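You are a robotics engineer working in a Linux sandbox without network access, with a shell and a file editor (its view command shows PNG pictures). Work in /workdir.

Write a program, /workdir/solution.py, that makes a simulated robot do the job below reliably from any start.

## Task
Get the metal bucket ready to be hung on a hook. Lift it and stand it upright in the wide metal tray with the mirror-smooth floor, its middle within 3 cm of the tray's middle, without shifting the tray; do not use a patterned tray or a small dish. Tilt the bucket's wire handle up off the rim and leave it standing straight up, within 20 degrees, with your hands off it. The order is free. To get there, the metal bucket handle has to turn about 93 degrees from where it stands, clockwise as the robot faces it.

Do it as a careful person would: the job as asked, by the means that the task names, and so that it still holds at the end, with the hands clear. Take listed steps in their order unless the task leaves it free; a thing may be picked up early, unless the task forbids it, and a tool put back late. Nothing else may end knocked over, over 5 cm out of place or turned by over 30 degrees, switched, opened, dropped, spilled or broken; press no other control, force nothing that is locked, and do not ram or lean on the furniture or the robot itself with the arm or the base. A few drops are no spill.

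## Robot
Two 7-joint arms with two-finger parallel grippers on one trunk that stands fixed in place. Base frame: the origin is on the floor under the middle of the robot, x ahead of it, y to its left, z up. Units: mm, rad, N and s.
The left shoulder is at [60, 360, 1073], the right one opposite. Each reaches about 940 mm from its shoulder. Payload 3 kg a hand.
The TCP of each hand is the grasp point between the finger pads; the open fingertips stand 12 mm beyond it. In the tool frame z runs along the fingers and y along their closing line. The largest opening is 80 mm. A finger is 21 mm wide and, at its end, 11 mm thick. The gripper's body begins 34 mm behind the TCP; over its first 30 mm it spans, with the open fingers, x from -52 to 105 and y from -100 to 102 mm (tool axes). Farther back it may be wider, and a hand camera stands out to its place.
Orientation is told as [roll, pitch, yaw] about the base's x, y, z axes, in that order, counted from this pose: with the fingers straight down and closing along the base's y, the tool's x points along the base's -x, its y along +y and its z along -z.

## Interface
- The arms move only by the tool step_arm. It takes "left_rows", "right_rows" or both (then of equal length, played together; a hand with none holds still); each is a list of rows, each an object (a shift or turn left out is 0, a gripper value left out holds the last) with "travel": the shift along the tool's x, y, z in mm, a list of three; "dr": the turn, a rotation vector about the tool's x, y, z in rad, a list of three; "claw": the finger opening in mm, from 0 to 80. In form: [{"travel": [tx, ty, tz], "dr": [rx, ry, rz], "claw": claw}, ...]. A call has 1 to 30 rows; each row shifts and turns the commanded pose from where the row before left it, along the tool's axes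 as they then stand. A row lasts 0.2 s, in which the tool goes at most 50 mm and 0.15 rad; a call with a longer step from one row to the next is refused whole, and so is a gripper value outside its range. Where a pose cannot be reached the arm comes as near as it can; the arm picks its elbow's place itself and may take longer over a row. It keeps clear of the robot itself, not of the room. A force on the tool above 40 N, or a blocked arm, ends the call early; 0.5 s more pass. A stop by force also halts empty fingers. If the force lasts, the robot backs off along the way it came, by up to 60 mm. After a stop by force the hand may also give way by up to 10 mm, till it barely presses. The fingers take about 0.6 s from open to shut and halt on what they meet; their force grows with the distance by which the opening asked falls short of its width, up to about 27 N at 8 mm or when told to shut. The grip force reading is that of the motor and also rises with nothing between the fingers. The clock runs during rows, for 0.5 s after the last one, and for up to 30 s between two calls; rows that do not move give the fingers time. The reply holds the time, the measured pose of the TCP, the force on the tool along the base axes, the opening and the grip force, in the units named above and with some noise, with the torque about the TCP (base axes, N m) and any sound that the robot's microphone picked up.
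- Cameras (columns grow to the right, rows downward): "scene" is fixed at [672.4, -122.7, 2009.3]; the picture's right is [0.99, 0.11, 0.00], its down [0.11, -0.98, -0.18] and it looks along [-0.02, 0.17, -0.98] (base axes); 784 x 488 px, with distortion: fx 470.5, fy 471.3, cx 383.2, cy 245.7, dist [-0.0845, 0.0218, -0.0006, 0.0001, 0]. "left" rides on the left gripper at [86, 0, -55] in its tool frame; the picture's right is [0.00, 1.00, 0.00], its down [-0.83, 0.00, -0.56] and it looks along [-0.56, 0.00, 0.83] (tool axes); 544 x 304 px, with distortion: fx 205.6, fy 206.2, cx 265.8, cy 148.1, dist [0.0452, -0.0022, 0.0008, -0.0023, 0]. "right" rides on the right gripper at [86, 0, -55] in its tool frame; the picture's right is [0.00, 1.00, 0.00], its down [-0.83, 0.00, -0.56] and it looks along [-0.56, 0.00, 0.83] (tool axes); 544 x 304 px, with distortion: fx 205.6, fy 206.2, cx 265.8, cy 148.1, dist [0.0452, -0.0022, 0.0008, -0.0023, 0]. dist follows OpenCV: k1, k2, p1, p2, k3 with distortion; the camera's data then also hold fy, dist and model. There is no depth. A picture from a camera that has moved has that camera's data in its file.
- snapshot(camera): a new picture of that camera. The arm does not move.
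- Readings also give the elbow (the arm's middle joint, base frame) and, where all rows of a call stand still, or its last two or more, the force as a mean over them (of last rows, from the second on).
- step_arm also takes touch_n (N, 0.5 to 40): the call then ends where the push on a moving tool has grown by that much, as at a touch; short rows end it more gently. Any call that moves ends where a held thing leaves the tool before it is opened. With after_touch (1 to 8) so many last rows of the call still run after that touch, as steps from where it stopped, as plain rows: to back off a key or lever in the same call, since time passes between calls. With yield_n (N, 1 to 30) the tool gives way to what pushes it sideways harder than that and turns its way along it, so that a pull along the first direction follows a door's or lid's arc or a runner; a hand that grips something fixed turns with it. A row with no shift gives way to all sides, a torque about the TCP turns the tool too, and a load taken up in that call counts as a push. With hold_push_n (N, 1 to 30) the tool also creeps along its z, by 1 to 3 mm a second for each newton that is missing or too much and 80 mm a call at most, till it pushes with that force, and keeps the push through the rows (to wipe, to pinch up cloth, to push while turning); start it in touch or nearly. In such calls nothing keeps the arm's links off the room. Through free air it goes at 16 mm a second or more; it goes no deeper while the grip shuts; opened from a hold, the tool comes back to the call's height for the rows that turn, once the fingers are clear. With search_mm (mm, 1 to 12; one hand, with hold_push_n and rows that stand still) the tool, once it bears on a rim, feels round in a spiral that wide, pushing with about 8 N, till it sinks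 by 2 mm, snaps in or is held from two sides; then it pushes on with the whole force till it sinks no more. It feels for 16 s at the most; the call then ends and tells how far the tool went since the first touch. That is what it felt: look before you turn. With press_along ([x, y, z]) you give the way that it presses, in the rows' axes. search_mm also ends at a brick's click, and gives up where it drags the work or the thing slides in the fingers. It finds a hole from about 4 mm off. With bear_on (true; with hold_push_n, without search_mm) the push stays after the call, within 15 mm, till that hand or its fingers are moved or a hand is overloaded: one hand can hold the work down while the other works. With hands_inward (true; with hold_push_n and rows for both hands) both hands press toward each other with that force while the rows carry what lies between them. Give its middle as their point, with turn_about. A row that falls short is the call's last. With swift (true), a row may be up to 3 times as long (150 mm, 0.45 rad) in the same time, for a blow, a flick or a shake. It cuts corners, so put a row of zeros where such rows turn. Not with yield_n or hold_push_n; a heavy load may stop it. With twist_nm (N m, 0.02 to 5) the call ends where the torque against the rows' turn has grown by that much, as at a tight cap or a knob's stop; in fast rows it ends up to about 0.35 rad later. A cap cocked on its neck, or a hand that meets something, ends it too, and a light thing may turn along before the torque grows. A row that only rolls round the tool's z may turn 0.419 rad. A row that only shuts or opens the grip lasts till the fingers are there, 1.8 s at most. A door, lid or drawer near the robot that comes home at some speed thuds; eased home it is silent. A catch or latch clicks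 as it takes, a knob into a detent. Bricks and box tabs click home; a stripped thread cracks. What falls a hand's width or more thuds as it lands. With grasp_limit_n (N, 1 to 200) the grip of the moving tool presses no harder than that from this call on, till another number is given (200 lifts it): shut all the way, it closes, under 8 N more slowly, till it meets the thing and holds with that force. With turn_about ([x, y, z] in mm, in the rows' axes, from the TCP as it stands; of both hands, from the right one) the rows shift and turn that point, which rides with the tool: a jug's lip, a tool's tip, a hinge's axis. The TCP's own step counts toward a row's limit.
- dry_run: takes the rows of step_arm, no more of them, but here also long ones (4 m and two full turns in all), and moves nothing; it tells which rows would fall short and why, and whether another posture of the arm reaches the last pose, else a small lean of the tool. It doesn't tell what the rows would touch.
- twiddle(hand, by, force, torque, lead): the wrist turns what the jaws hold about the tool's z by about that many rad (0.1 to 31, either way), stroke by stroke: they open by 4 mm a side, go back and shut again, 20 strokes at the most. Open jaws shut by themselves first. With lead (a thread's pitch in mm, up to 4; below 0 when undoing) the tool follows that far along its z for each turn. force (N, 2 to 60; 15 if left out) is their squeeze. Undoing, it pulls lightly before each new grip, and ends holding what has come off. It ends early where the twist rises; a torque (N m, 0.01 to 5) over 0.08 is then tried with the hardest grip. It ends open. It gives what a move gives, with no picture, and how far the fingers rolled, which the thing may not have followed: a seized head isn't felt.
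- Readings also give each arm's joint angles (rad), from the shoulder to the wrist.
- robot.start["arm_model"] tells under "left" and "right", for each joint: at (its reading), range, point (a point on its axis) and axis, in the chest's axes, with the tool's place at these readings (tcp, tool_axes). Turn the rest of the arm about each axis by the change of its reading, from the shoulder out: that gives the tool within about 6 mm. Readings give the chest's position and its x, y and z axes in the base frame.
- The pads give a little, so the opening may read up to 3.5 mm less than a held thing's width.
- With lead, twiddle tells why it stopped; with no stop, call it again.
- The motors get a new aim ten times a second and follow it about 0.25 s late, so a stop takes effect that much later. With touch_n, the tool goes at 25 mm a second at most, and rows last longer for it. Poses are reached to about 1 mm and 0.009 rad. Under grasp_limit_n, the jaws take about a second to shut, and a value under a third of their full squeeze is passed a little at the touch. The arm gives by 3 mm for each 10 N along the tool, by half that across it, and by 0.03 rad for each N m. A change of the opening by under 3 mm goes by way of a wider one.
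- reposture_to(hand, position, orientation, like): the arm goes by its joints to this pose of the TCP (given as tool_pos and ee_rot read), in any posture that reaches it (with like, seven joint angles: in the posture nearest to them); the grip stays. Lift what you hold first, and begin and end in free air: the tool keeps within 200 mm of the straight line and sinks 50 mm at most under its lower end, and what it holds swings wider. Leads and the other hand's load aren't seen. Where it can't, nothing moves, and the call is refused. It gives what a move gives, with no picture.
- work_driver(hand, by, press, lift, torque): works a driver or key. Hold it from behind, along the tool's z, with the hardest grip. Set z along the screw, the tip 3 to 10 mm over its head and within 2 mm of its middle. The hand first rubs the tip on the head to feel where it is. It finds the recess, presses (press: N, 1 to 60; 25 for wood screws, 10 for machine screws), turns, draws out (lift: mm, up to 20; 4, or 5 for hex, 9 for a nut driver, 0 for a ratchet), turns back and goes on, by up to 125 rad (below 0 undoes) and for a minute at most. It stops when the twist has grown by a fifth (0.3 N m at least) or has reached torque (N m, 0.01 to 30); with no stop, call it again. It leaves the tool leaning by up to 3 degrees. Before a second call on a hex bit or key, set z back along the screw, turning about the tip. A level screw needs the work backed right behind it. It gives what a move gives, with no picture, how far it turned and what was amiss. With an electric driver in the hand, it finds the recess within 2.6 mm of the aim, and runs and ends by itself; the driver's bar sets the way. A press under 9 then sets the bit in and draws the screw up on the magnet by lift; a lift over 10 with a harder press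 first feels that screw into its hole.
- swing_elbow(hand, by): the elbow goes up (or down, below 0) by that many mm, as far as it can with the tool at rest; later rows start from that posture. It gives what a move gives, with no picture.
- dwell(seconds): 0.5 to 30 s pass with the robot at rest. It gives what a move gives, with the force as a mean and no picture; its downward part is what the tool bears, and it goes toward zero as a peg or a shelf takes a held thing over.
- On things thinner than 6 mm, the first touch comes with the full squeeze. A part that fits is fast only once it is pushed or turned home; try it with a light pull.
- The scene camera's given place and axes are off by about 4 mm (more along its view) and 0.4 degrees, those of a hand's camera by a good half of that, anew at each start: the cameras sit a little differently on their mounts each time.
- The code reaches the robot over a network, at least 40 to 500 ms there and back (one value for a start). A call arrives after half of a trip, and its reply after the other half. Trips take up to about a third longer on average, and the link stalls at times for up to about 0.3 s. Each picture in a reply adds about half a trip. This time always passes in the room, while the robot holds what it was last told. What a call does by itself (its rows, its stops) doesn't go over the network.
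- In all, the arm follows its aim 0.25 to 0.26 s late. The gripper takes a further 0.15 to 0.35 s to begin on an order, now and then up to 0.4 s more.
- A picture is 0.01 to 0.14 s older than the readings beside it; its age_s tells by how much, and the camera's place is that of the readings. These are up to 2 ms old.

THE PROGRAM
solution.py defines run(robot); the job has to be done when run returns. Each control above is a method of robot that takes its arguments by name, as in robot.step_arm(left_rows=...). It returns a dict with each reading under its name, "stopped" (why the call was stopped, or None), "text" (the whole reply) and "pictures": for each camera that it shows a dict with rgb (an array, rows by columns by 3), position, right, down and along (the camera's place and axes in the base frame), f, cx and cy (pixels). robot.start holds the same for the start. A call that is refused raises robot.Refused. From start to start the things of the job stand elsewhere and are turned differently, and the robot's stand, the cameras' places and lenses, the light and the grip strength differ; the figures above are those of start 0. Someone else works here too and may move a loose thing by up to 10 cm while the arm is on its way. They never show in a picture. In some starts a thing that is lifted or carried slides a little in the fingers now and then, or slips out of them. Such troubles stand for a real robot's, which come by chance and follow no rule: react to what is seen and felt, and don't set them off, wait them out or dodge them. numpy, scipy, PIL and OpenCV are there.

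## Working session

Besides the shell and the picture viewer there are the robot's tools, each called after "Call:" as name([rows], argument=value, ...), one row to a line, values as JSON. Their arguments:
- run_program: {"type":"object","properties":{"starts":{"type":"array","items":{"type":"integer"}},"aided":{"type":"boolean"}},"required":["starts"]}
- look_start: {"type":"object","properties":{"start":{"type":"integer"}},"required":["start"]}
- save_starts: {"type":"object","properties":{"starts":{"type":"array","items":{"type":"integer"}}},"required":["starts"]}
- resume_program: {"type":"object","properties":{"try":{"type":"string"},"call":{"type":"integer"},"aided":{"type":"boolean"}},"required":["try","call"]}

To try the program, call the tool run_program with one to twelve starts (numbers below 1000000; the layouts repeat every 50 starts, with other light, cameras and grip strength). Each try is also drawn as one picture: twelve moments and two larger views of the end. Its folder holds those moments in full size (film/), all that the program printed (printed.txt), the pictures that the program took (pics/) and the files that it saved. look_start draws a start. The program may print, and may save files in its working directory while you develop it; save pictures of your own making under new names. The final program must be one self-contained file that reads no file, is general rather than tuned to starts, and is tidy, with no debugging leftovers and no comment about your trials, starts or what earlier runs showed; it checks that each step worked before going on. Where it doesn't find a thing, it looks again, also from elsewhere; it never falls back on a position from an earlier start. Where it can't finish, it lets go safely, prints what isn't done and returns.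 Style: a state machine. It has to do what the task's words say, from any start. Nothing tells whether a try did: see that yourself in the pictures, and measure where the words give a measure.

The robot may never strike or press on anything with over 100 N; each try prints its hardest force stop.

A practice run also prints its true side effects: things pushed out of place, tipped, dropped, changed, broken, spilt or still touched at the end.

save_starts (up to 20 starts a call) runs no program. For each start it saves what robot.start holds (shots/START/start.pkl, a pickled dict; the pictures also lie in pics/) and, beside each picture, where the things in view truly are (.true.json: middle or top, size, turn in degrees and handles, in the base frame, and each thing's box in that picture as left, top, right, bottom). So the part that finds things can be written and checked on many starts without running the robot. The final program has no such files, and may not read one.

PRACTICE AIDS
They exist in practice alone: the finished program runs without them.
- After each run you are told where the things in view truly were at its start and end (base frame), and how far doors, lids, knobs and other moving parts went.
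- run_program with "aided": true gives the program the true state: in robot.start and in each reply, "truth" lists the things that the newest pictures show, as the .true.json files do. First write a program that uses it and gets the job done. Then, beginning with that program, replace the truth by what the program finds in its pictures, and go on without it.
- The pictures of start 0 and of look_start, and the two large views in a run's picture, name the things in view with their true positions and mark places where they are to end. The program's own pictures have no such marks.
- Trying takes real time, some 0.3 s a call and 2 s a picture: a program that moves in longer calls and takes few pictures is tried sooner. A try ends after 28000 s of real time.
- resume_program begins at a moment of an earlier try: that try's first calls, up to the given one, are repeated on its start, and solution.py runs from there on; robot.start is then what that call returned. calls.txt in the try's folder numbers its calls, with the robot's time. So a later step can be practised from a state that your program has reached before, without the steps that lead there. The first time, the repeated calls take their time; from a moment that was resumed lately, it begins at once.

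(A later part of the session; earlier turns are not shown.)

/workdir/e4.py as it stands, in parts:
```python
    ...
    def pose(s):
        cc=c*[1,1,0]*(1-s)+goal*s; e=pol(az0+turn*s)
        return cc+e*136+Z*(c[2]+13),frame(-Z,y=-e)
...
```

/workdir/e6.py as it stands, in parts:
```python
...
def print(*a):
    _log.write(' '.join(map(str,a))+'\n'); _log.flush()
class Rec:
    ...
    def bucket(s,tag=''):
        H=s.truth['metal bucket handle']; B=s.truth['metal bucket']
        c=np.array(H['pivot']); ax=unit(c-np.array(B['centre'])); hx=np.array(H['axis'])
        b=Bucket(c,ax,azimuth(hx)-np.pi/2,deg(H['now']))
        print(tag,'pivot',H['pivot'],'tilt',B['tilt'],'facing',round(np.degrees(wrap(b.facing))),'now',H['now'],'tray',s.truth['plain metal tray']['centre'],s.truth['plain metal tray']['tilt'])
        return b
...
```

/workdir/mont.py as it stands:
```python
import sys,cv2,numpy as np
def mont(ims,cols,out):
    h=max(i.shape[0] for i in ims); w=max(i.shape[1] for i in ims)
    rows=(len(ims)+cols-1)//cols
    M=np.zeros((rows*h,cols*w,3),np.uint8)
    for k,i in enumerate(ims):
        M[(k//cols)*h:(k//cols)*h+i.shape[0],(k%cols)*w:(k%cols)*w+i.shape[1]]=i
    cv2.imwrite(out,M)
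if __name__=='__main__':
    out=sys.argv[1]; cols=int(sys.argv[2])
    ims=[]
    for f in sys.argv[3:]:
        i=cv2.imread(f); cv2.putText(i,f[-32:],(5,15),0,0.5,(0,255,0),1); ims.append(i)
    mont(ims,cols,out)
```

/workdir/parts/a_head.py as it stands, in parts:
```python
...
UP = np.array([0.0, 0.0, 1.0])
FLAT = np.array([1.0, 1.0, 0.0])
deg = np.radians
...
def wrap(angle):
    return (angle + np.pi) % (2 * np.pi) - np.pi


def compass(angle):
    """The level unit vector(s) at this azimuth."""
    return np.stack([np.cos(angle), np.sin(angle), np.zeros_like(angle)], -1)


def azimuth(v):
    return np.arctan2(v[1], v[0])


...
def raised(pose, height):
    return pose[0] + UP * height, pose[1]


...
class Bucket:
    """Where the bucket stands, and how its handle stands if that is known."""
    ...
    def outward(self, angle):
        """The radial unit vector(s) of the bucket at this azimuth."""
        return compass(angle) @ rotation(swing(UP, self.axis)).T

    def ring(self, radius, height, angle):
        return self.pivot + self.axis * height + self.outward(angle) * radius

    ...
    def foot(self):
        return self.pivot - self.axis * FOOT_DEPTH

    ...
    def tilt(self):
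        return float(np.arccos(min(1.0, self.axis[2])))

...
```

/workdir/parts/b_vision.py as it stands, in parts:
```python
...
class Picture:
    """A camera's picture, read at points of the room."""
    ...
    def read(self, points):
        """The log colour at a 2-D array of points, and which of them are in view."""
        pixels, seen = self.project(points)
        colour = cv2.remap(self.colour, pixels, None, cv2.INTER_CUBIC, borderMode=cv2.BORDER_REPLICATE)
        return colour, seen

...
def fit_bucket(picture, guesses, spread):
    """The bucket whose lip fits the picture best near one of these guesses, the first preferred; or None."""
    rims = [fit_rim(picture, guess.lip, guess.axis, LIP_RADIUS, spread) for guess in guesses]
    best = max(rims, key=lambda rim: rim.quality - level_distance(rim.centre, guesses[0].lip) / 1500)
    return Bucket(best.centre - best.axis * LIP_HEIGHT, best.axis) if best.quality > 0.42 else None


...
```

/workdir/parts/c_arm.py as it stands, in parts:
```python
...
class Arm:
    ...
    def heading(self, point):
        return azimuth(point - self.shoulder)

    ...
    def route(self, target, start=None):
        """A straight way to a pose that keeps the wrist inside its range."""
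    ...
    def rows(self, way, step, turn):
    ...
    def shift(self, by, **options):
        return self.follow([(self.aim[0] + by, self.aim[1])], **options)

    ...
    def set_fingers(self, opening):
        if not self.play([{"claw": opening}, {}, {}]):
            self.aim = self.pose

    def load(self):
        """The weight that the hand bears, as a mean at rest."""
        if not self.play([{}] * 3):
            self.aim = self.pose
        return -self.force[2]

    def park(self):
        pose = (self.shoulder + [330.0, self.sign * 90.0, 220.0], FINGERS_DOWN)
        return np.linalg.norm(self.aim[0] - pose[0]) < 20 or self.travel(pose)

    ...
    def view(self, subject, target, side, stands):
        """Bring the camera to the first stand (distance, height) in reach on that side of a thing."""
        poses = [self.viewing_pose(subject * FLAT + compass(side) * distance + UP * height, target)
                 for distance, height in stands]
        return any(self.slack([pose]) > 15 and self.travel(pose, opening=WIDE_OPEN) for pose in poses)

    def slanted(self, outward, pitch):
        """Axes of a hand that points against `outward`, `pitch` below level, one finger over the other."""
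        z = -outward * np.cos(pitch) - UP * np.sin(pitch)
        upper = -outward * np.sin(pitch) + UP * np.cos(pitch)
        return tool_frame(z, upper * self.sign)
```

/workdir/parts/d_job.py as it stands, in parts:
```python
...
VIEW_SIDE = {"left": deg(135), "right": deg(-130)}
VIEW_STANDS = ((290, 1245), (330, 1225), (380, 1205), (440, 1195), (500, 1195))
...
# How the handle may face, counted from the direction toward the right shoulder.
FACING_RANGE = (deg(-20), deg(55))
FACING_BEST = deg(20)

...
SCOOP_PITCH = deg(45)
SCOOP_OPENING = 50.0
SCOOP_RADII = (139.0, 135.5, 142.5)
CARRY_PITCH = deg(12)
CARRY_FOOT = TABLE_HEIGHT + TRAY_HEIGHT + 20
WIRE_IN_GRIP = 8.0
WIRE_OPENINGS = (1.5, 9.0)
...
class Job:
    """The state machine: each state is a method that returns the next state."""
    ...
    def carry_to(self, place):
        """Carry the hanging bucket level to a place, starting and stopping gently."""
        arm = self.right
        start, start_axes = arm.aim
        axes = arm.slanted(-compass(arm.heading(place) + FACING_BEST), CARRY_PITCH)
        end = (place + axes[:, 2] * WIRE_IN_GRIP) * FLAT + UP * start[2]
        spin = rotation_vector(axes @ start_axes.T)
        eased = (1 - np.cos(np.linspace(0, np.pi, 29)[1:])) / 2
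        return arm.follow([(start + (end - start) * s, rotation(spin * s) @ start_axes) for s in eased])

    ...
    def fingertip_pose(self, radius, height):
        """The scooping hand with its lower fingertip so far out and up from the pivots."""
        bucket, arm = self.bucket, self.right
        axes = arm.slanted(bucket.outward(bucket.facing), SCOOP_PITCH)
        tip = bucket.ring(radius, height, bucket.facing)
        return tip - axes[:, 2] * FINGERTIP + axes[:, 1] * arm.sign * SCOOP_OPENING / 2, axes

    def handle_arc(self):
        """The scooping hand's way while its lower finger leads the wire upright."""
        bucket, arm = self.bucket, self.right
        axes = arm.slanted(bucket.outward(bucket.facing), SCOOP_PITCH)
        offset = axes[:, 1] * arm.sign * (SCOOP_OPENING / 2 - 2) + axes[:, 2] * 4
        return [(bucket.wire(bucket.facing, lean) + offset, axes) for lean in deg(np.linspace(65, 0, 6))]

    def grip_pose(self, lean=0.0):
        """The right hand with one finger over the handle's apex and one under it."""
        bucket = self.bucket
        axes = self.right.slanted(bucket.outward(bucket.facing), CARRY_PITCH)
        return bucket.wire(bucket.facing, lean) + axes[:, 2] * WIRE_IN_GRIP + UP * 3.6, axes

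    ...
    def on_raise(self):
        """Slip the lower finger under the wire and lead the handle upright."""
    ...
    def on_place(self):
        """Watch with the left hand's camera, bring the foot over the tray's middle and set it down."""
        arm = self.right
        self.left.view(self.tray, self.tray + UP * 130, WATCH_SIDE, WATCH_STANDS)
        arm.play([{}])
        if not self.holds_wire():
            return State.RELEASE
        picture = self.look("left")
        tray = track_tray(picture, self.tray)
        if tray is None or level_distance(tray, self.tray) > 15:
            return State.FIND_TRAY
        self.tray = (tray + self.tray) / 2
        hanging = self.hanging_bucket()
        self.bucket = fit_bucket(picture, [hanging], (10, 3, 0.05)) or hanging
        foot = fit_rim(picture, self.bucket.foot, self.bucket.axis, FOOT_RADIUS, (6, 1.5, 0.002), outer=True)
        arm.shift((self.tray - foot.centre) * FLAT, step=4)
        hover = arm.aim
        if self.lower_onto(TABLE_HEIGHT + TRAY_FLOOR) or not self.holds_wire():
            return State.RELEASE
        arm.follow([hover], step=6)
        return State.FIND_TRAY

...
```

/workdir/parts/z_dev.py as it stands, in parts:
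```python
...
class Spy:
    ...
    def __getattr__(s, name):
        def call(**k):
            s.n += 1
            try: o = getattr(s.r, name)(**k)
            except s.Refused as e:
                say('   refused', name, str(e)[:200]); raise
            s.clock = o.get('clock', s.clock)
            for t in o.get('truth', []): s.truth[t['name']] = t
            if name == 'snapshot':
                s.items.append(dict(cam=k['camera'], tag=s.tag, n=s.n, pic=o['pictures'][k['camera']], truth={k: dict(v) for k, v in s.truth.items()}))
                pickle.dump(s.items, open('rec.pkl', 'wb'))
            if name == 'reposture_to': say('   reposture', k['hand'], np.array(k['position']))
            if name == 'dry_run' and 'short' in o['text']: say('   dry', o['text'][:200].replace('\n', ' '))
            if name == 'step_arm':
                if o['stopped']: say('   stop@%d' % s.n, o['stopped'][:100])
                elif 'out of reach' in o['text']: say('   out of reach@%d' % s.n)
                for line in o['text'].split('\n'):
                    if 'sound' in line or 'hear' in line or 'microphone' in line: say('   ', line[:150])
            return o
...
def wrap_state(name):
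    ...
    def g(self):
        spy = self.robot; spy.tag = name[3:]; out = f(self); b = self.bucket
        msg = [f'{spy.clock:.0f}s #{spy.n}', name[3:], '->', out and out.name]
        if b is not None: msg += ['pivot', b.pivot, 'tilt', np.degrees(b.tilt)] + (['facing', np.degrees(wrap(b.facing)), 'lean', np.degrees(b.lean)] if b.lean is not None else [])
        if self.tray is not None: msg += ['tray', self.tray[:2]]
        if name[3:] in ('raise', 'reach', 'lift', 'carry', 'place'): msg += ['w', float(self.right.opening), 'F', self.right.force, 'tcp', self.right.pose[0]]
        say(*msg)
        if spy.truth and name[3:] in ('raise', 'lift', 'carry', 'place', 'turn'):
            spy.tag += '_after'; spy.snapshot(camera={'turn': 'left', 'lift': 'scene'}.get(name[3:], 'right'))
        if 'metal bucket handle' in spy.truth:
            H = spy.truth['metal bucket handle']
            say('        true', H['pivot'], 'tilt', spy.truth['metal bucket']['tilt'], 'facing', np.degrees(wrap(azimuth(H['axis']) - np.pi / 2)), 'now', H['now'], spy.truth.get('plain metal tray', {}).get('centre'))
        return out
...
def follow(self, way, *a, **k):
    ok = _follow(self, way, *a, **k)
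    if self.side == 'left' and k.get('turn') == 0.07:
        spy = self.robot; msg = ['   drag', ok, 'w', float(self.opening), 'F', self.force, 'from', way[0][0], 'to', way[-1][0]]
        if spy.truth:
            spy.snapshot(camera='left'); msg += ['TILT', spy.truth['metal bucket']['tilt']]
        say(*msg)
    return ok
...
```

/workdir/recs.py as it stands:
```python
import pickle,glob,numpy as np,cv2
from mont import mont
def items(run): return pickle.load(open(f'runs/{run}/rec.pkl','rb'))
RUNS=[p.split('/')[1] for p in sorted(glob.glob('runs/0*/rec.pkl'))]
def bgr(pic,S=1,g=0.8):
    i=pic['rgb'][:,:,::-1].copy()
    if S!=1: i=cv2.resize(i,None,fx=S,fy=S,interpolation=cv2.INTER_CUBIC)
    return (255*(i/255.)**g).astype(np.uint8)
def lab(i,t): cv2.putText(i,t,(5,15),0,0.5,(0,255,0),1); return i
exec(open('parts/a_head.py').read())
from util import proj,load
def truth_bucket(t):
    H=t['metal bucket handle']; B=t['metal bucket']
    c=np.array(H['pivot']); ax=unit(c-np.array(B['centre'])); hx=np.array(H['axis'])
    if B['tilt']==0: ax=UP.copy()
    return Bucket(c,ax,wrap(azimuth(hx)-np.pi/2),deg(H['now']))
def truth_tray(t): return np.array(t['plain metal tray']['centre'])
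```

```bash
cd /workdir && for s in 17 30 31 32 33 36 28 35; do echo "== $s"; grep -B9 -A3 "place -> RELEASE" runs/016_start$s/log.txt | grep -v "stop@" | sed -e 's/pivot.*tray/tray/' | cut -c1-150 | tail -11; done
```

```text
== 17
        true [767.0, 164.0, 1042.0] tilt 3 facing -123.5 now -0.2 [720.0, -300.0, 765.0]
48s #24 carry -> PLACE tray [ 720.6 -303.6] w 5.1 F [ -1.1  -0.1 -10.1] tcp [ 727.6 -300.8 1186.3]
        true [730.0, -306.0, 1042.0] tilt 5 facing -153.2 now 0.5 [720.0, -300.0, 765.0]
      fit r145 [ 717.5 -302.9  779.3] moved [-3.   0.8 -0.7] tilt 0.0 q 0.44
      fit r145 [ 717.5 -302.9  779.3] moved [-0.  -2.3 -0.7] tilt 0.0 q 0.43
      fit r136 [ 729.1 -309.2 1060.7] moved [ 8.6 -5.4  0.2] tilt 4.3 q 0.67
      fit r104 [ 737.  -326.6  803.1] moved [-0.1  0.2  0.2] tilt 4.3 q 0.32
62s #32 place -> RELEASE tray [ 719.  -303.2] w 5.1 F [-0.2 -1.  -7.3] tcp [ 709.1 -277.6 1147. ]
        true [712.0, -283.0, 1003.0] tilt 5 facing -153.2 now 0.6 [720.0, -300.0, 765.0]
76s #42 release -> MEASURE_TRAY tray [ 719.  -303.2]
        true [715.0, -289.0, 995.0] tilt 0 facing -152.7 now -4.5 [719.0, -299.0, 765.0]
== 30
        true [728.0, 73.0, 1039.0] tilt 3 facing -133.0 now 0.3 [653.0, -239.0, 765.0]
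388s #218 carry -> PLACE tray [ 652.3 -242.7] w 4.7 F [ -0.6  -0.2 -10. ] tcp [ 661.2 -238.5 1184.2]
        true [670.0, -238.0, 1038.0] tilt 4 facing -143.1 now 0.4 [653.0, -239.0, 765.0]
      fit r145 [ 649.9 -238.4  779.7] moved [-2.4  4.3 -0.3] tilt 0.0 q 0.44
      fit r145 [ 649.6 -238.   779.6] moved [ 0.2 -1.3 -0.4] tilt 0.0 q 0.44
      fit r136 [ 667.5 -236.9 1057.4] moved [12.9  5.6 -0.9] tilt 3.3 q 0.64
      fit r104 [ 677.1 -248.8  800.1] moved [2.4 1.1 0.7] tilt 3.3 q 0.24
401s #226 place -> RELEASE tray [ 651.1 -240.6] w 4.7 F [ 0.2 -0.8 -8.3] tcp [ 635.9 -230.9 1147.1]
        true [645.0, -229.0, 1001.0] tilt 3 facing -143.1 now 0.2 [653.0, -239.0, 765.0]
409s #232 release -> MEASURE_TRAY tray [ 651.1 -240.6]
        true [647.0, -231.0, 995.0] tilt 0 facing -143.9 now -3.7 [653.0, -239.0, 765.0]
== 31
        true [752.0, 86.0, 1040.0] tilt 4 facing -126.4 now 0.2 [770.0, -250.0, 765.0]
114s #67 carry -> PLACE tray [ 768.7 -253.9] w 4.6 F [ 0.6 -0.3 -9.6] tcp [ 775.4 -250.7 1183.5]
        true [777.0, -255.0, 1039.0] tilt 4 facing -147.8 now 0.6 [770.0, -250.0, 765.0]
      fit r145 [ 772.  -249.6  779.3] moved [ 3.2  4.2 -0.7] tilt 0.0 q 0.37
      fit r145 [ 772.5 -249.4  779.3] moved [ 3.7 -1.6 -0.7] tilt 0.0 q 0.37
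      fit r136 [ 777.6 -254.8 1055. ] moved [ 9.2 -0.6 -2.7] tilt 2.5 q 0.62
      fit r104 [ 787.6 -267.9  797.2] moved [ 3.9 -3.3  0.4] tilt 2.6 q 0.27
126s #75 place -> RELEASE tray [ 770.4 -251.8] w 4.6 F [-0.2 -1.  -9. ] tcp [ 758.4 -235.  1146.8]
        true [761.0, -240.0, 1002.0] tilt 4 facing -147.3 now 0.3 [770.0, -250.0, 765.0]
138s #85 release -> MEASURE_TRAY tray [ 770.4 -251.8]
        true [763.0, -241.0, 995.0] tilt 0 facing -148.1 now 0.0 [770.0, -250.0, 765.0]
== 32
        true [657.0, 209.0, 1041.0] tilt 1 facing -119.4 now 0.2 [720.0, -250.0, 765.0]
82s #46 carry -> PLACE tray [ 724.6 -252.7] w 4.9 F [-0.5  0.3 -9.8] tcp [ 730.7 -247.4 1185.3]
        true [733.0, -253.0, 1041.0] tilt 5 facing -148.1 now 0.3 [720.0, -250.0, 765.0]
      fit r145 [ 715.7 -245.1  779.7] moved [-8.9  7.7 -0.3] tilt 0.0 q 0.45
      fit r145 [ 715.6 -244.9  779.6] moved [-0.  -1.2 -0.4] tilt 0.0 q 0.45
      fit r136 [ 728.7 -247.  1061.5] moved [5.  4.7 1.8] tilt 4.0 q 0.71
      fit r104 [ 739.6 -263.2  803.8] moved [ 1.7 -0.7  0.2] tilt 4.0 q 0.32
94s #54 place -> RELEASE tray [ 720.1 -248.9] w 4.9 F [ 1.4  0.2 -6.9] tcp [ 711.6 -234.  1146.8]
        true [714.0, -239.0, 1002.0] tilt 5 facing -148.1 now 0.3 [720.0, -250.0, 765.0]
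106s #64 release -> MEASURE_TRAY tray [ 720.1 -248.9]
        true [714.0, -239.0, 995.0] tilt 0 facing -148.5 now -0.6 [719.0, -249.0, 765.0]
== 33
        true [665.0, 182.0, 1044.0] tilt 1 facing -110.6 now -0.2 [720.0, -250.0, 765.0]
78s #45 carry -> PLACE tray [ 716.6 -250.6] w 4.7 F [  0.8  -0.5 -10.2] tcp [ 723.5 -247.9 1186.5]
        true [726.0, -251.0, 1042.0] tilt 4 facing -144.4 now 1.2 [720.0, -250.0, 765.0]
      fit r145 [ 720.1 -251.3  779.6] moved [ 3.5 -0.7 -0.4] tilt 0.0 q 0.38
      fit r145 [ 720.1 -251.3  779.6] moved [ 3.5 -0.7 -0.4] tilt 0.0 q 0.38
      fit r136 [ 724.1 -256.1 1059. ] moved [ 7.  -4.7 -1.6] tilt 3.6 q 0.61
      fit r104 [ 736.1 -267.7  801.2] moved [1.7 1.2 0.2] tilt 3.6 q 0.29
91s #53 place -> RELEASE tray [ 718.3 -250.9] w 4.7 F [ 0.  -0.8 -8. ] tcp [ 705.5 -231.5 1146.2]
        true [708.0, -235.0, 1002.0] tilt 4 facing -144.4 now 0.6 [720.0, -250.0, 765.0]
102s #63 release -> MEASURE_TRAY tray [ 718.3 -250.9]
        true [712.0, -241.0, 995.0] tilt 0 facing -146.0 now -0.8 [719.0, -249.0, 765.0]
== 36
        true [668.0, 184.0, 1041.0] tilt 2 facing -106.3 now -0.7 [738.0, -246.0, 765.0]
83s #45 carry -> PLACE tray [ 740.8 -248.3] w 4.4 F [-0.4  0.  -9.8] tcp [ 747.9 -243.8 1186.8]
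        true [751.0, -244.0, 1042.0] tilt 3 facing -143.1 now 0.6 [738.0, -246.0, 765.0]
      fit r145 [ 734.6 -251.6  780. ] moved [-6.2 -3.4 -0. ] tilt 0.0 q 0.41
      fit r145 [ 734.1 -252.1  779.9] moved [ 2.3 -0.8 -0.1] tilt 0.0 q 0.42
      fit r136 [ 746.2 -249.8 1062.6] moved [ 4.9 -2.3  1.8] tilt 1.9 q 0.63
      fit r104 [ 753.1 -258.5  804.2] moved [ 2.9 -1.  -0. ] tilt 1.9 q 0.27
96s #53 place -> RELEASE tray [ 737.7 -249.9] w 4.3 F [ 0.1  0.3 -8.2] tcp [ 733.2 -235.7 1145.6]
        true [737.0, -235.0, 1000.0] tilt 3 facing -139.9 now 0.5 [738.0, -246.0, 765.0]
107s #61 release -> MEASURE_TRAY tray [ 737.7 -249.9]
        true [732.0, -236.0, 995.0] tilt 0 facing -142.3 now -1.2 [738.0, -245.0, 765.0]
== 28
        true [655.0, 201.0, 1042.0] tilt 1 facing -124.0 now -0.8 [670.0, -250.0, 765.0]
79s #46 carry -> PLACE tray [ 670.9 -252.2] w 4.9 F [  0.2  -0.4 -10.2] tcp [ 677.5 -249.3 1185.7]
        true [677.0, -251.0, 1041.0] tilt 1 facing -147.3 now 0.9 [670.0, -250.0, 765.0]
      fit r145 [ 668.6 -248.3  779.2] moved [-2.2  3.9 -0.8] tilt 0.0 q 0.42
      fit r145 [ 668.6 -247.6  779.2] moved [ 0.7 -1.4 -0.8] tilt 0.0 q 0.42
      fit r136 [ 676.2 -245.9 1062.3] moved [5.5 7.  2.4] tilt 0.4 q 0.61
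      fit r104 [ 679.9 -249.1  803.6] moved [ 1.7 -2.9 -0.1] tilt 0.4 q 0.28
90s #54 place -> RELEASE tray [ 669.7 -250.3] w 4.9 F [ 0.  -0.9 -6.8] tcp [ 667.5 -250.9 1141. ]
        true [667.0, -252.0, 997.0] tilt 1 facing -147.3 now 0.8 [670.0, -250.0, 765.0]
98s #60 release -> MEASURE_TRAY tray [ 669.7 -250.3]
        true [669.0, -255.0, 995.0] tilt 0 facing -147.3 now 1.0 [670.0, -250.0, 765.0]
== 35
        true [662.0, 220.0, 1039.0] tilt 2 facing -103.9 now -0.2 [799.0, -279.0, 765.0]
119s #60 carry -> PLACE tray [ 797.5 -283.5] w 5.0 F [ -0.6   0.2 -10.2] tcp [ 804.7 -277.9 1184.7]
        true [814.0, -277.0, 1038.0] tilt 2 facing -154.5 now 0.2 [799.0, -279.0, 765.0]
      fit r145 [ 799.8 -279.   779.9] moved [ 2.3  4.5 -0.1] tilt 0.0 q 0.43
      fit r145 [ 799.7 -279.3  780.1] moved [-0.8 -1.8  0.1] tilt 0.0 q 0.43
      fit r136 [ 815.7 -278.8 1059.8] moved [18.   2.5  0.9] tilt 2.0 q 0.65
      fit r104 [ 819.4 -283.5  801.6] moved [0.1 3.4 0.1] tilt 2.0 q 0.29
134s #68 place -> RELEASE tray [ 798.7 -281.3] w 5.0 F [-0.6 -0.4 -8.4] tcp [ 784.8 -276.4 1144.9]
        true [795.0, -274.0, 998.0] tilt 2 facing -155.2 now 0.5 [799.0, -279.0, 765.0]
145s #76 release -> MEASURE_TRAY tray [ 798.7 -281.3]
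        true [798.0, -279.0, 995.0] tilt 0 facing -155.2 now 0.2 [799.0, -279.0, 765.0]
```

```bash
cd /workdir && cat > /tmp/p.py <<'E'

def run(robot):
    job=Job(robot); arm=job.right
    m=robot.start['arm_model']['right']; print(m['range']); print(robot.start['right_joint angles'], robot.start['right_elbow'])
    for place in ([600,200],[620,50],[620,-100],[600,-200],[600,-300],[700,-250],[800,-200],[800,-300],[780,50]):
        place=np.array(place+[0.]); row=[]
        for off in (0,20,40):
          for pitch in (12,4,-4):
            axes=arm.slanted(-compass(arm.heading(place)+deg(off)),deg(pitch))
            way=[(place+UP*1187,axes),(place+UP*1138,axes)]
            t=robot.dry_run(right_rows=arm.rows(way,60,1))['text']
            row.append('ok' if 'short' not in t else t[t.find('(')+1:][:22].replace(' ',''))
        print(place[:2],row)
E
cat parts/a_head.py parts/b_vision.py parts/c_arm.py parts/d_job.py /tmp/p.py > solution.py; sed -n 118,132p runs/016_start30/calls.txt
```

```text
118 198.9 s step_arm
119 199.1 s snapshot
120 200.5 s dry_run
121 203.6 s step_arm
122 203.8 s dry_run
123 206.8 s step_arm
124 207.0 s snapshot
125 211.2 s step_arm
126 215.3 s step_arm
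127 216.6 s step_arm
128 217.9 s step_arm
129 219.1 s step_arm
130 221.0 s step_arm
131 221.2 s snapshot
132 221.4 s dry_run
```

Call:
resume_program(try="016_start28", call=43)

```text
start 28: the program ran to its end; ended at 74 s after 81 calls; force stops 0; side effects: bucket/bail is still touched; picture: runs/017_start28/film.png
truly, at the start (base frame, mm): metal bucket middle [748.0, 330.0, 883.0], turned -86.0 degrees; plain metal tray middle [670.0, -250.0, 765.0], turned -90.0 degrees; metal bucket handle middle [652.0, 323.0, 985.0], turned to 93.0 degrees (shut 93.0, open -93.0)
truly, at the end (base frame, mm): metal bucket middle [657.0, 199.0, 882.0], turned -33.0 degrees; plain metal tray middle [670.0, -250.0, 765.0], turned -90.0 degrees; metal bucket handle middle [654.0, 204.0, 1085.0], turned to -1.3 degrees (shut 93.0, open -93.0)
truly, parts that move: metal bucket handle turns from 93 (shut) to -93 (open) degrees: 93 at the start, -1.7 to 93 on the way, -1.3 at the end
[[-2.86234, 2.86234], [-1.72788, 1.72788], [-2.86234, 2.86234], [0.10472, 3.03687], [-2.86234, 2.86234], [-0.57596, 3.12414], [-3.64774, 2.07694]]
[0.126, 0.817, 0.904, 1.634, 0.12, -0.415, -2.288] [313.1, -262.8, 1252.9]
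[600. 200.] ['ok', 'row2:joint6atits', 'row1:joint6atits', 'ok', 'ok', 'ok', 'ok', 'ok', 'ok']
[620.  50.] ['row3:joint6atits', 'row2:joint6atits', 'row1:joint6atits', 'ok', 'row4:joint6atits', 'row2:joint6atits', 'ok', 'ok', 'ok']
[ 620. -100.] ['row3:joint6atits', 'row2:joint6atits', 'row2:joint6atits', 'ok', 'row3:joint6atits', 'row2:joint6atits', 'ok', 'ok', 'ok']
[ 600. -200.] ['row2:joint6atits', 'row2:joint6atits', 'row2:joint6atits', 'row8:joint6atits', 'row2:joint6atits', 'row2:joint6atits', 'ok', 'ok', 'ok']
[ 600. -300.] ['row2:joint6atits', 'row2:joint6atits', 'row2:joint6atits', 'row3:joint6atits', 'row2:joint6atits', 'row2:joint6atits', 'ok', 'ok', 'row3:joint6atits']
[ 700. -250.] ['row3:joint6atits', 'row2:joint6atits', 'row2:joint6atits', 'ok', 'row3:joint6atits', 'row2:joint6atits', 'ok', 'ok', 'ok']
[ 800. -200.] ['row9:joint6atits', 'row3:joint6atits', 'row2:joint6atits', 'ok', 'ok', 'ok', 'ok', 'ok', 'ok']
[ 800. -300.] ['row10:joint6atits', 'row3:joint6atits', 'row2:joint6atits', 'ok', 'ok', 'row3:joint6atits', 'ok', 'ok', 'ok']
[780.  50.] ['ok', 'row5:joint6atits', 'row2:joint6atits', 'ok', 'ok', 'ok', 'ok', 'ok', 'ok']
```

```bash
cd /workdir && cat > /tmp/p.py <<'E'

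def run(robot):
    print(robot.start['right_joint angles'], robot.start['right_elbow'], robot.start['right_tool_pos'], robot.start['right_ee_rot'])
    print(robot.start['text'][:900])
E
cat parts/a_head.py parts/b_vision.py parts/c_arm.py parts/d_job.py /tmp/p.py > solution.py; python3 - <<'E'
import pickle,numpy as np
for s in (0,1,2):
    d=pickle.load(open(f'/workdir/shots/{s}/start.pkl','rb')); print(d['right_joint angles'],d['left_joint angles'])
m=d['arm_model']['right']
for k in m: print(k,np.round(m[k],2).tolist())
print(d['arm_model']['left']['range'])
E
```

```text
[0.517, -0.101, 0.089, 1.593, 0.009, 1.649, 0.606] [0.049, -0.23, 0.042, 1.559, 0.01, 1.813, 0.093]
[0.442, -0.187, 0.115, 1.756, 0.021, 1.571, 0.555] [0.087, -0.473, -0.056, 1.883, -0.026, 1.731, 0.031]
[0.632, -0.145, 0.11, 1.496, 0.016, 1.791, 0.745] [0.031, -0.641, -0.047, 2.033, -0.028, 1.749, -0.012]
at [0.63, -0.15, 0.11, 1.5, 0.02, 1.79, 0.74]
range [[-2.86, 2.86], [-1.73, 1.73], [-2.86, 2.86], [0.1, 3.04], [-2.86, 2.86], [-0.58, 3.12], [-3.65, 2.08]]
point [[60.0, -360.0, 0.0], [60.0, -360.0, 0.0], [23.0, -387.0, 312.7], [83.2, -331.8, 324.5], [344.7, -89.1, 488.7], [344.7, -89.1, 488.7], [409.4, -29.5, 381.7]]
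axis [[0.0, 0.0, 1.0], [-0.59, 0.81, 0.0], [-0.12, -0.09, 0.99], [-0.67, 0.74, -0.02], [0.72, 0.66, 0.22], [-0.68, 0.74, 0.0], [0.0, 0.0, -1.0]]Traceback (most recent call last):
  File "<stdin>", line 5, in <module>
    return _wrapfunc(a, 'round', decimals=decimals, out=out)
    return _wrapit(obj, method, *args, **kwds)
    result = getattr(arr, method)(*args, **kwds)
numpy._core._exceptions._UFuncOutputCastingError: Cannot cast ufunc 'multiply' output from dtype('float64') to dtype('bool') with casting rule 'same_kind'
```

Call:
resume_program(try="016_start30", call=126)

```text
start 30: the program ran to its end; ended at 221 s after 0 calls; force stops 0; side effects: bucket tipped; bucket on the floor; bucket was dropped, not set down; picture: runs/018_start30/film.png
truly, at the start (base frame, mm): metal bucket middle [831.0, 267.0, 884.0], turned -86.0 degrees; plain metal tray middle [653.0, -239.0, 765.0], turned 178.0 degrees; metal bucket handle middle [738.0, 260.0, 988.0], turned to 93.0 degrees (shut 93.0, open -93.0)
truly, at the end (base frame, mm): metal bucket middle [572.0, -681.0, 123.0], turned 153.0 degrees; plain metal tray middle [655.0, -243.0, 765.0], turned 176.0 degrees; metal bucket handle middle [543.0, -825.0, 75.0], turned to -81.1 degrees (shut 93.0, open -93.0)
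truly, parts that move: metal bucket handle turns from 93 (shut) to -93 (open) degrees: 93 at the start, -81.1 to 93 on the way, -81.1 at the end
[-1.614, 1.342, 1.723, 2.532, -1.682, 0.752, -1.033] [129.5, -670.3, 1161.7] [568.8, -265.5, 1045.1] [-0.784, -0.005, 2.133]
clock: 221.1
left_tool_pos: [387.9, 452.1, 1290.8]
left_ee_rot: [-0.005, 0.0, 0.0]
left_force: [-0.4, -0.1, 0.0]
left_torque: [0.03, 0.02, 0.0]
left_grip_width: 79.5
left_gripper_force: 0.0
left_joint angles: [-0.169, -0.637, -0.07, 2.103, -0.035, 1.676, -0.229]
left_elbow: [-59.6, 343.8, 1372.7]
right_tool_pos: [568.8, -265.5, 1045.1]
right_ee_rot: [-0.784, -0.005, 2.133]
right_force: [0.5, 0.2, -0.3]
right_torque: [-0.01, 0.01, 0.03]
right_grip_width: 49.5
right_gripper_force: 0.0
right_joint angles: [-1.614, 1.342, 1.723, 2.532, -1.682, 0.752, -1.033]
right_elbow: [129.5, -670.3, 1161.7]
right joints allow a turn about the tool's z of: [3.142, -2.618]
chest position: [-0.0, -0.0, 1073.2]
chest axes: [[1.0, 0.0, -0.0001], [0.0, 1.0, 0.0], [0.0001, 0.0, 1.0]]
```

View /workdir/runs/018_start30/film.png

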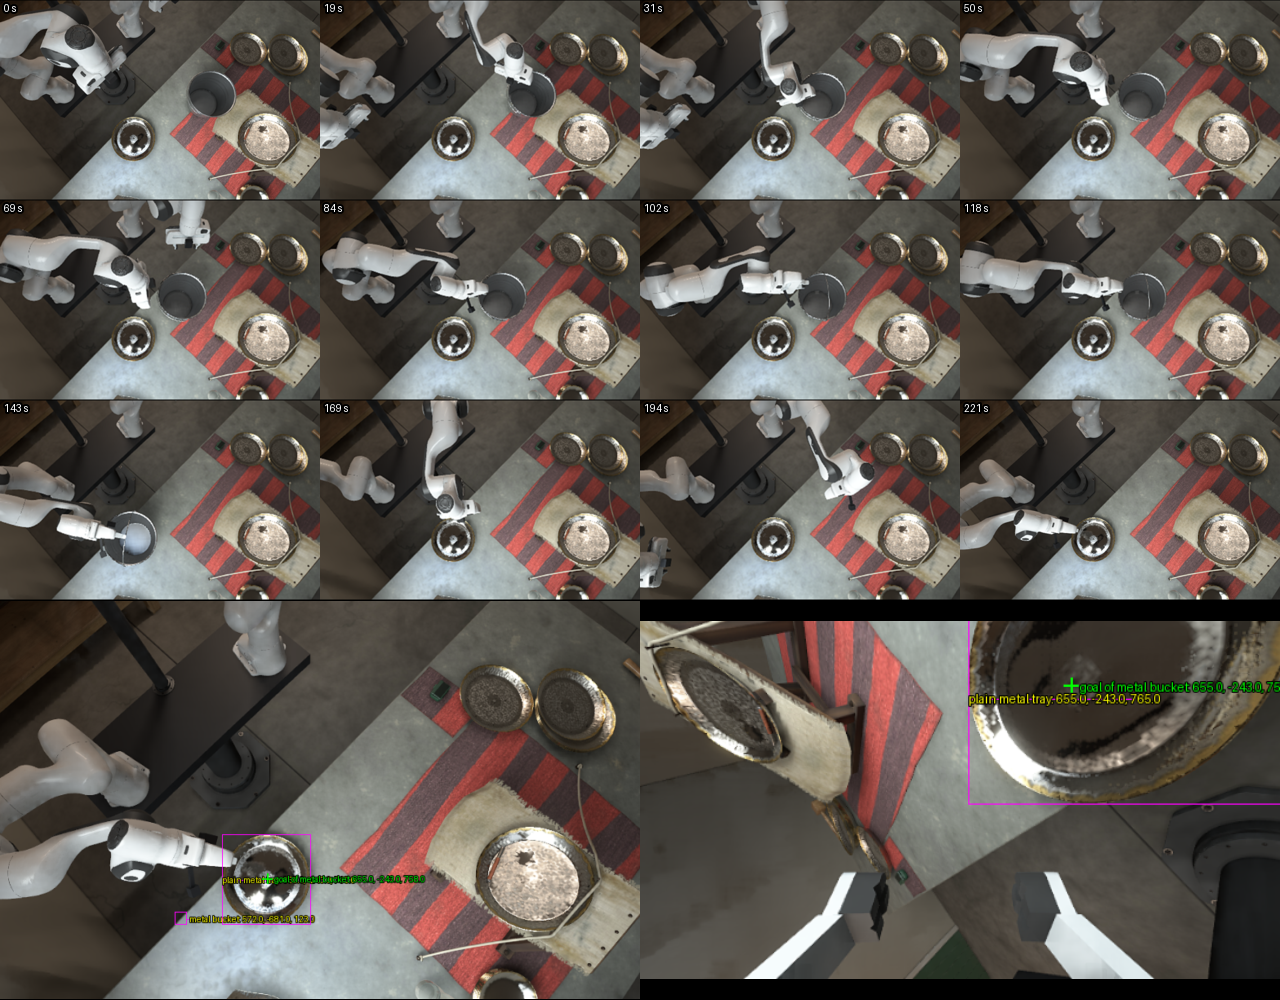

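```bash
cd /workdir && cat > /tmp/p.py <<'E'

def run(robot):
    global CARRY_PITCH
    job=Job(robot); arm=job.right
    job.left.park()
    def dry(way):
        t=robot.dry_run(right_rows=arm.rows(way,np.inf,np.inf))['text']
        if 'short' not in t: return '.'
        return t[t.find('row')+4:].split(',')[0].split(' ')[0]+('j' if 'joint' in t else 'r')
    for place in ([620,40],[620,200],[700,30],[700,130],[780,30]):
        p=np.array(place+[991.])
        arm.view(p,p-UP*10,VIEW_SIDE['right'],VIEW_STANDS)
        out=[]
        for off in (-10,5,20,35,50,65):
            job.bucket=Bucket(p,UP,arm.heading(p)+np.pi+deg(off),deg(93)); cell=[]
            for pitch in (12,4,-3):
                CARRY_PITCH=deg(pitch)
                way=arm.route(job.fingertip_pose(165,60))+[job.fingertip_pose(162,-24),job.fingertip_pose(136,-24),job.fingertip_pose(136,30)]+job.handle_arc()[::2]+job.handle_arc()[-1:]+[job.grip_pose(),raised(job.grip_pose(),55)]
                cell.append(dry(way))
            out.append('%d:'%off+'/'.join(cell))
        print(place,' '.join(out))
    p=np.array([680,120,991.]); job.bucket=Bucket(p,UP,arm.heading(p)+np.pi+deg(35),deg(93)); CARRY_PITCH=deg(4)
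    arm.view(p,p-UP*10,VIEW_SIDE['right'],VIEW_STANDS)
    for tray in ([600,-180],[600,-300],[700,-250],[805,-180],[805,-300]):
        tray=np.array(tray+[0.]); out=[]
        for off in (25,35,45,55,65):
            cell=[]
            for pitch in (4,-3,-10):
                axes=arm.slanted(-compass(arm.heading(tray)+deg(off)),deg(pitch))
                way=arm.route(job.fingertip_pose(165,60))+[job.fingertip_pose(136,-24),job.handle_arc()[-1],job.grip_pose(),raised(job.grip_pose(),55),(tray+UP*1187,axes),(tray+UP*1136,axes),(tray+UP*1136-axes[:,2]*70,axes)]
                cell.append(dry(way))
            out.append('%d:'%off+'/'.join(cell))
        print('tray',tray[:2],' '.join(out))
E
cat parts/a_head.py parts/b_vision.py parts/c_arm.py parts/d_job.py /tmp/p.py > solution.py
```

```text
(no output)
```

Call:
resume_program(try="016_start28", call=1)

```text
start 28: the program ran to its end; ended at 26 s after 179 calls; force stops 0; side effects: none; picture: runs/019_start28/film.png
truly, at the start (base frame, mm): metal bucket middle [748.0, 330.0, 883.0], turned -86.0 degrees; plain metal tray middle [670.0, -250.0, 765.0], turned -90.0 degrees; metal bucket handle middle [652.0, 323.0, 985.0], turned to 93.0 degrees (shut 93.0, open -93.0)
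truly, at the end (base frame, mm): metal bucket middle [748.0, 330.0, 883.0], turned -86.0 degrees; plain metal tray middle [670.0, -250.0, 765.0], turned -90.0 degrees; metal bucket handle middle [652.0, 323.0, 985.0], turned to 93.0 degrees (shut 93.0, open -93.0)
truly, parts that move: metal bucket handle turns from 93 (shut) to -93 (open) degrees: 93 at the start, 93 to 93 on the way, 93 at the end
[620, 40] -10:././. 5:././12j 20:././. 35:././. 50:././. 65:././.
[620, 200] -10:././. 5:././12j 20:././. 35:././. 50:././. 65:././.
[700, 30] -10:././. 5:././12j 20:././. 35:././. 50:././. 65:././.
[700, 130] -10:././. 5:././12j 20:././. 35:././. 50:././. 65:././.
[780, 30] -10:././. 5:././12j 20:././. 35:././. 50:././. 65:././.
tray [ 600. -180.] 25:././. 35:././. 45:././. 55:././. 65:././.
tray [ 600. -300.] 25:././. 35:././. 45:././. 55:././. 65:././.
tray [ 700. -250.] 25:././. 35:././. 45:././. 55:././. 65:././.
tray [ 805. -180.] 25:././. 35:././. 45:././. 55:././. 65:././.
tray [ 805. -300.] 25:././. 35:././. 45:././. 55:././. 65:././.
```

```bash
cd /workdir && cat > t14.py <<'E'
import numpy as np
from recs import *
exec(open('parts/b_vision.py').read())
rows=[]
for run in RUNS:
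    if not run[:3] in ('012','016'): continue
    it=items(run)
    for i,x in enumerate(it):
        if x['tag']=='raise' and it[i-1]['tag']=='inspect' and it[i-2]['tag']=='inspect':
            T=truth_bucket(x['truth']); 
            if T.lean<0: T.facing+=np.pi
            out=compass(T.facing); row=[]
            for z,sp in ((None,(6,3,0.03)),(992.,(6,0.3,0.03)),(992.,(6,0.3,0.01))):
                for y in (it[i-2],it[i-1],x):
                    g=Bucket(T.pivot+[3,-3,0],UP)
                    if z: g.pivot[2]=z
                    b=fit_bucket(Picture(y['pic']),[g],sp)
                    if b is None: row+= [np.nan]*2; continue
                    e=b.ring(139,10,T.facing)-T.ring(139,10,T.facing); row+=[e@out,e[2]]
            rows.append(row); 
            break
A=np.array(rows); np.set_printoptions(precision=1,suppress=True,linewidth=200)
print(len(A))
for k,n in enumerate(('free','zfix','zfix tilt.01')):
    B=A[:,6*k:6*k+6].reshape(-1,3,2)
    print(n,'L,R,close mean',np.nanmean(B,0).ravel(),'sd',np.nanstd(B,0).ravel())
    for w in ((.25,.25,.5),(.5,.5,0),(.4,.3,.3),(0,0,1)):
        C=(B*np.array(w)[:,None]).sum(1); print('   ',w,np.nanmean(C,0),np.nanstd(C,0),np.nanmin(C,0),np.nanmax(C,0))
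E
python3 t14.py
```

```text
24
free L,R,close mean [-0.3  1.2  1.4  0.8 -0.1  0.4] sd [2.2 1.5 2.1 1.2 1.9 1.1]
    (0.25, 0.25, 0.5) [0.2 0.7] [1.3 0.9] [-3.  -1.4] [1.9 2. ]
    (0.5, 0.5, 0) [0.5 1. ] [1.3 1. ] [-2.  -1.7] [3.7 2.9]
    (0.4, 0.3, 0.3) [0.3 0.8] [1.2 0.9] [-2.4 -1.6] [2.4 2.5]
    (0, 0, 1) [-0.1  0.4] [1.9 1.1] [-4.2 -1.7] [3.6 2.6]
zfix L,R,close mean [-0.5  2.1  1.9  1.8  0.7  1.8] sd [2.1 1.1 2.3 1.6 2.3 1.7]
    (0.25, 0.25, 0.5) [0.7 1.8] [1.4 1.2] [-1.4 -0.4] [3.6 3.7]
    (0.5, 0.5, 0) [0.7 1.9] [1.3 1.1] [-1.5 -0.5] [4.7 3.9]
    (0.4, 0.3, 0.3) [0.6 1.9] [1.2 1.1] [-1.1 -0.2] [3.7 3.6]
    (0, 0, 1) [0.7 1.8] [2.3 1.7] [-2.7 -1.5] [4.2 4.6]
zfix tilt.01 L,R,close mean [-0.4  1.9  1.9  1.8  0.7  1.7] sd [2.3 0.7 2.2 1.1 2.2 1.3]
    (0.25, 0.25, 0.5) [0.7 1.8] [1.4 0.9] [-1.5  0. ] [3.6 3.2]
    (0.5, 0.5, 0) [0.7 1.9] [1.5 0.7] [-2.7  0.5] [4.8 3.3]
    (0.4, 0.3, 0.3) [0.6 1.8] [1.3 0.8] [-1.9  0.2] [3.8 3.1]
    (0, 0, 1) [0.7 1.7] [2.2 1.3] [-3.  -0.8] [4.2 4.1]
```

```bash
cd /workdir && python3 - <<'E'
def sub(path, old, new):
    s=open(path).read(); assert s.count(old)==1, (path, old[:50], s.count(old)); open(path,'w').write(s.replace(old,new))
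J='parts/d_job.py'
sub(J,'FACING_RANGE = (deg(-20), deg(55))\nFACING_BEST = deg(20)','FACING_RANGE = (deg(16), deg(60))\nFACING_BEST = deg(35)')
sub(J,'SCOOP_OPENING = 50.0\nSCOOP_RADII = (139.0, 135.5, 142.5)\nCARRY_PITCH = deg(12)','SCOOP_OPENING = 62.0\nSCOOP_RADII = (136.5, 133.0, 140.0)\nCARRY_PITCH = deg(0)\nCARRY_FACING = deg(45)')
sub(J,'WIRE_IN_GRIP = 8.0','WIRE_IN_GRIP = 11.0')
sub(J,'-compass(arm.heading(place) + FACING_BEST), CARRY_PITCH','-compass(arm.heading(place) + CARRY_FACING), CARRY_PITCH')
sub(J,'(SCOOP_OPENING / 2 - 2) + axes[:, 2] * 4','(SCOOP_OPENING / 2 - 3) + axes[:, 2] * 8')
sub(J,'deg(np.linspace(65, 0, 6))','deg(np.linspace(65, 2, 6))')
sub(J,'''        arm.shift((self.tray - foot.centre) * FLAT, step=4)
''','''        middle = foot.centre + self.bucket.middle - self.bucket.foot
        arm.shift((self.tray - middle) * FLAT, step=4)
''')
sub(J,"bring the foot over the tray's middle","bring the bucket over the tray's middle")
D='parts/z_dev.py'
sub(D,"            s.clock = o.get('clock', s.clock)\n","            s.clock = o.get('clock', s.clock); s.q = o.get('right_joint angles', getattr(s, 'q', None))\n")
sub(D,"'tcp', self.right.pose[0]]","'tcp', self.right.pose[0], 'q', np.array(spy.q)]")
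E
cat > /tmp/p.py <<'E'

def run(robot):
    job=Job(robot); arm=job.right; job.tray=np.array([670,-250,780.]); job.left.park()
    job.bucket_is_still_there=lambda a:True
    def truth():
        o=robot.snapshot(camera='right'); t={t['name']:t for t in o['truth']}; H=t['metal bucket handle']; B=t['metal bucket']
        return Bucket(np.array(H['pivot']),UP,wrap(azimuth(H['axis'])-np.pi/2),deg(H['now'])),B['tilt']
    for dr,dz,df in TRIALS:
        T,_=truth(); job.missed_scoops=0
        if T.lean<deg(85): print('handle not down',np.degrees(T.lean)); return
        job.bucket=Bucket(T.pivot+compass(T.facing)*dr+UP*dz,UP,T.facing+deg(df),T.lean)
        st=job.on_raise(); U,tilt=truth(); q=robot.step_arm(right_rows=[{}])['right_joint angles']
        wire=U.wire(U.facing,U.lean); inhand=(wire-arm.pose[0])@arm.pose[1]
        print((dr,dz,df),st.name,'lean %.0f tilt %d'%(np.degrees(U.lean),tilt),'moved',(U.pivot-T.pivot).round(),'w',arm.opening,'F',arm.force,'wire',inhand.round(),'q',np.round(q,1))
        if st.name=='LIFT':
            job.bucket=U; ax=arm.slanted(U.outward(U.facing),deg(25))
            arm.follow([(U.wire(U.facing,deg(l))+ax[:,2]*4+U.wire(U.facing,deg(l))*0.0,ax) for l in (10,25,40,55)],step=10,opening=12)
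            arm.set_fingers(30); arm.shift(-ax[:,2]*50,step=15)
        arm.follow([job.fingertip_pose(200,110)],step=25,opening=62)
E
(cat parts/a_head.py parts/b_vision.py parts/c_arm.py parts/d_job.py /tmp/p.py; echo "TRIALS=[(0,0,0),(5,0,0),(5,4,6),(5,-4,0),(-5,0,0),(-5,-4,-6),(-5,4,0),(8,0,0),(-8,0,0)]") > solution.py; grep -n "inspect -> RAISE" runs/016_start28/log.txt runs/016_start33/log.txt | cut -c1-150
```

```text
runs/016_start28/log.txt:29:46s #32 inspect -> RAISE pivot [650.2 201.4 991.7] tilt 0.7 facing -126.4 lean 93.0 tray [ 670.9 -252.2]
runs/016_start33/log.txt:29:43s #31 inspect -> RAISE pivot [664.  182.3 987.1] tilt 0.6 facing -121.2 lean 93.0 tray [ 716.6 -250.6]
```

Call:
resume_program(try="016_start33", call=31, aided=true)

```text
start 33: the program ran to its end; ended at 134 s after 45 calls; force stops 0; side effects: bucket/bail is still touched; picture: runs/020_start33/film.png
truly, at the start (base frame, mm): metal bucket middle [710.0, 303.0, 880.0], turned -1.0 degrees; plain metal tray middle [720.0, -250.0, 765.0], turned -90.0 degrees; metal bucket handle middle [708.0, 210.0, 985.0], turned to 93.0 degrees (shut 93.0, open -93.0)
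truly, at the end (base frame, mm): metal bucket middle [597.0, -34.0, 880.0], turned -26.0 degrees; plain metal tray middle [721.0, -253.0, 765.0], turned -90.0 degrees; metal bucket handle middle [596.0, -35.0, 1083.0], turned to 0.7 degrees (shut 93.0, open -93.0)
truly, parts that move: metal bucket handle turns from 93 (shut) to -93 (open) degrees: 93 at the start, 0.5 to 93 on the way, 0.7 at the end
(0, 0, 0) LIFT lean 2 tilt 0 moved [1. 0. 0.] w 5.2 F [-0.25 -0.03 -0.42] wire [ -3.  -1. -15.] q [ 1.4  0.7 -0.9  1.6  2.5  1.  -3.6]
(5, 0, 0) LIFT lean 2 tilt 1 moved [ 3. -2.  2.] w 4.8 F [-0.32  0.06 -1.62] wire [  1.  -1. -14.] q [ 1.4  0.8 -1.   1.6  2.5  1.  -3.6]
(5, 4, 6) LIFT lean 0 tilt 3 moved [ 8. -4.  8.] w 4.8 F [-0.05  0.1  -4.69] wire [  5.  -1. -11.] q [ 1.2  0.7 -0.8  1.5  2.4  1.  -3.6]
handle not down 0.7
```

```bash
cd /workdir && tail -22 runs/020_start33/calls.txt | tr '\n' ';'; python3 -c "
import cv2
i=cv2.imread('runs/020_start33/film.png'); cv2.imwrite('v/f.png',i[:600])"
```

```text
55 97.3 s step_arm;56 97.4 s snapshot;57 98.3 s step_arm;58 102.1 s step_arm;59 103.5 s step_arm;60 105.1 s step_arm;61 106.5 s step_arm;62 106.6 s snapshot;63 106.7 s dry_run;64 108.2 s step_arm;65 112.2 s step_arm;66 116.2 s step_arm;67 120.2 s step_arm;68 122.5 s step_arm;69 124.5 s step_arm;70 124.6 s snapshot;71 125.5 s step_arm;72 129.4 s step_arm;73 131.0 s step_arm;74 132.4 s step_arm;75 133.7 s step_arm;76 133.8 s snapshot;
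```

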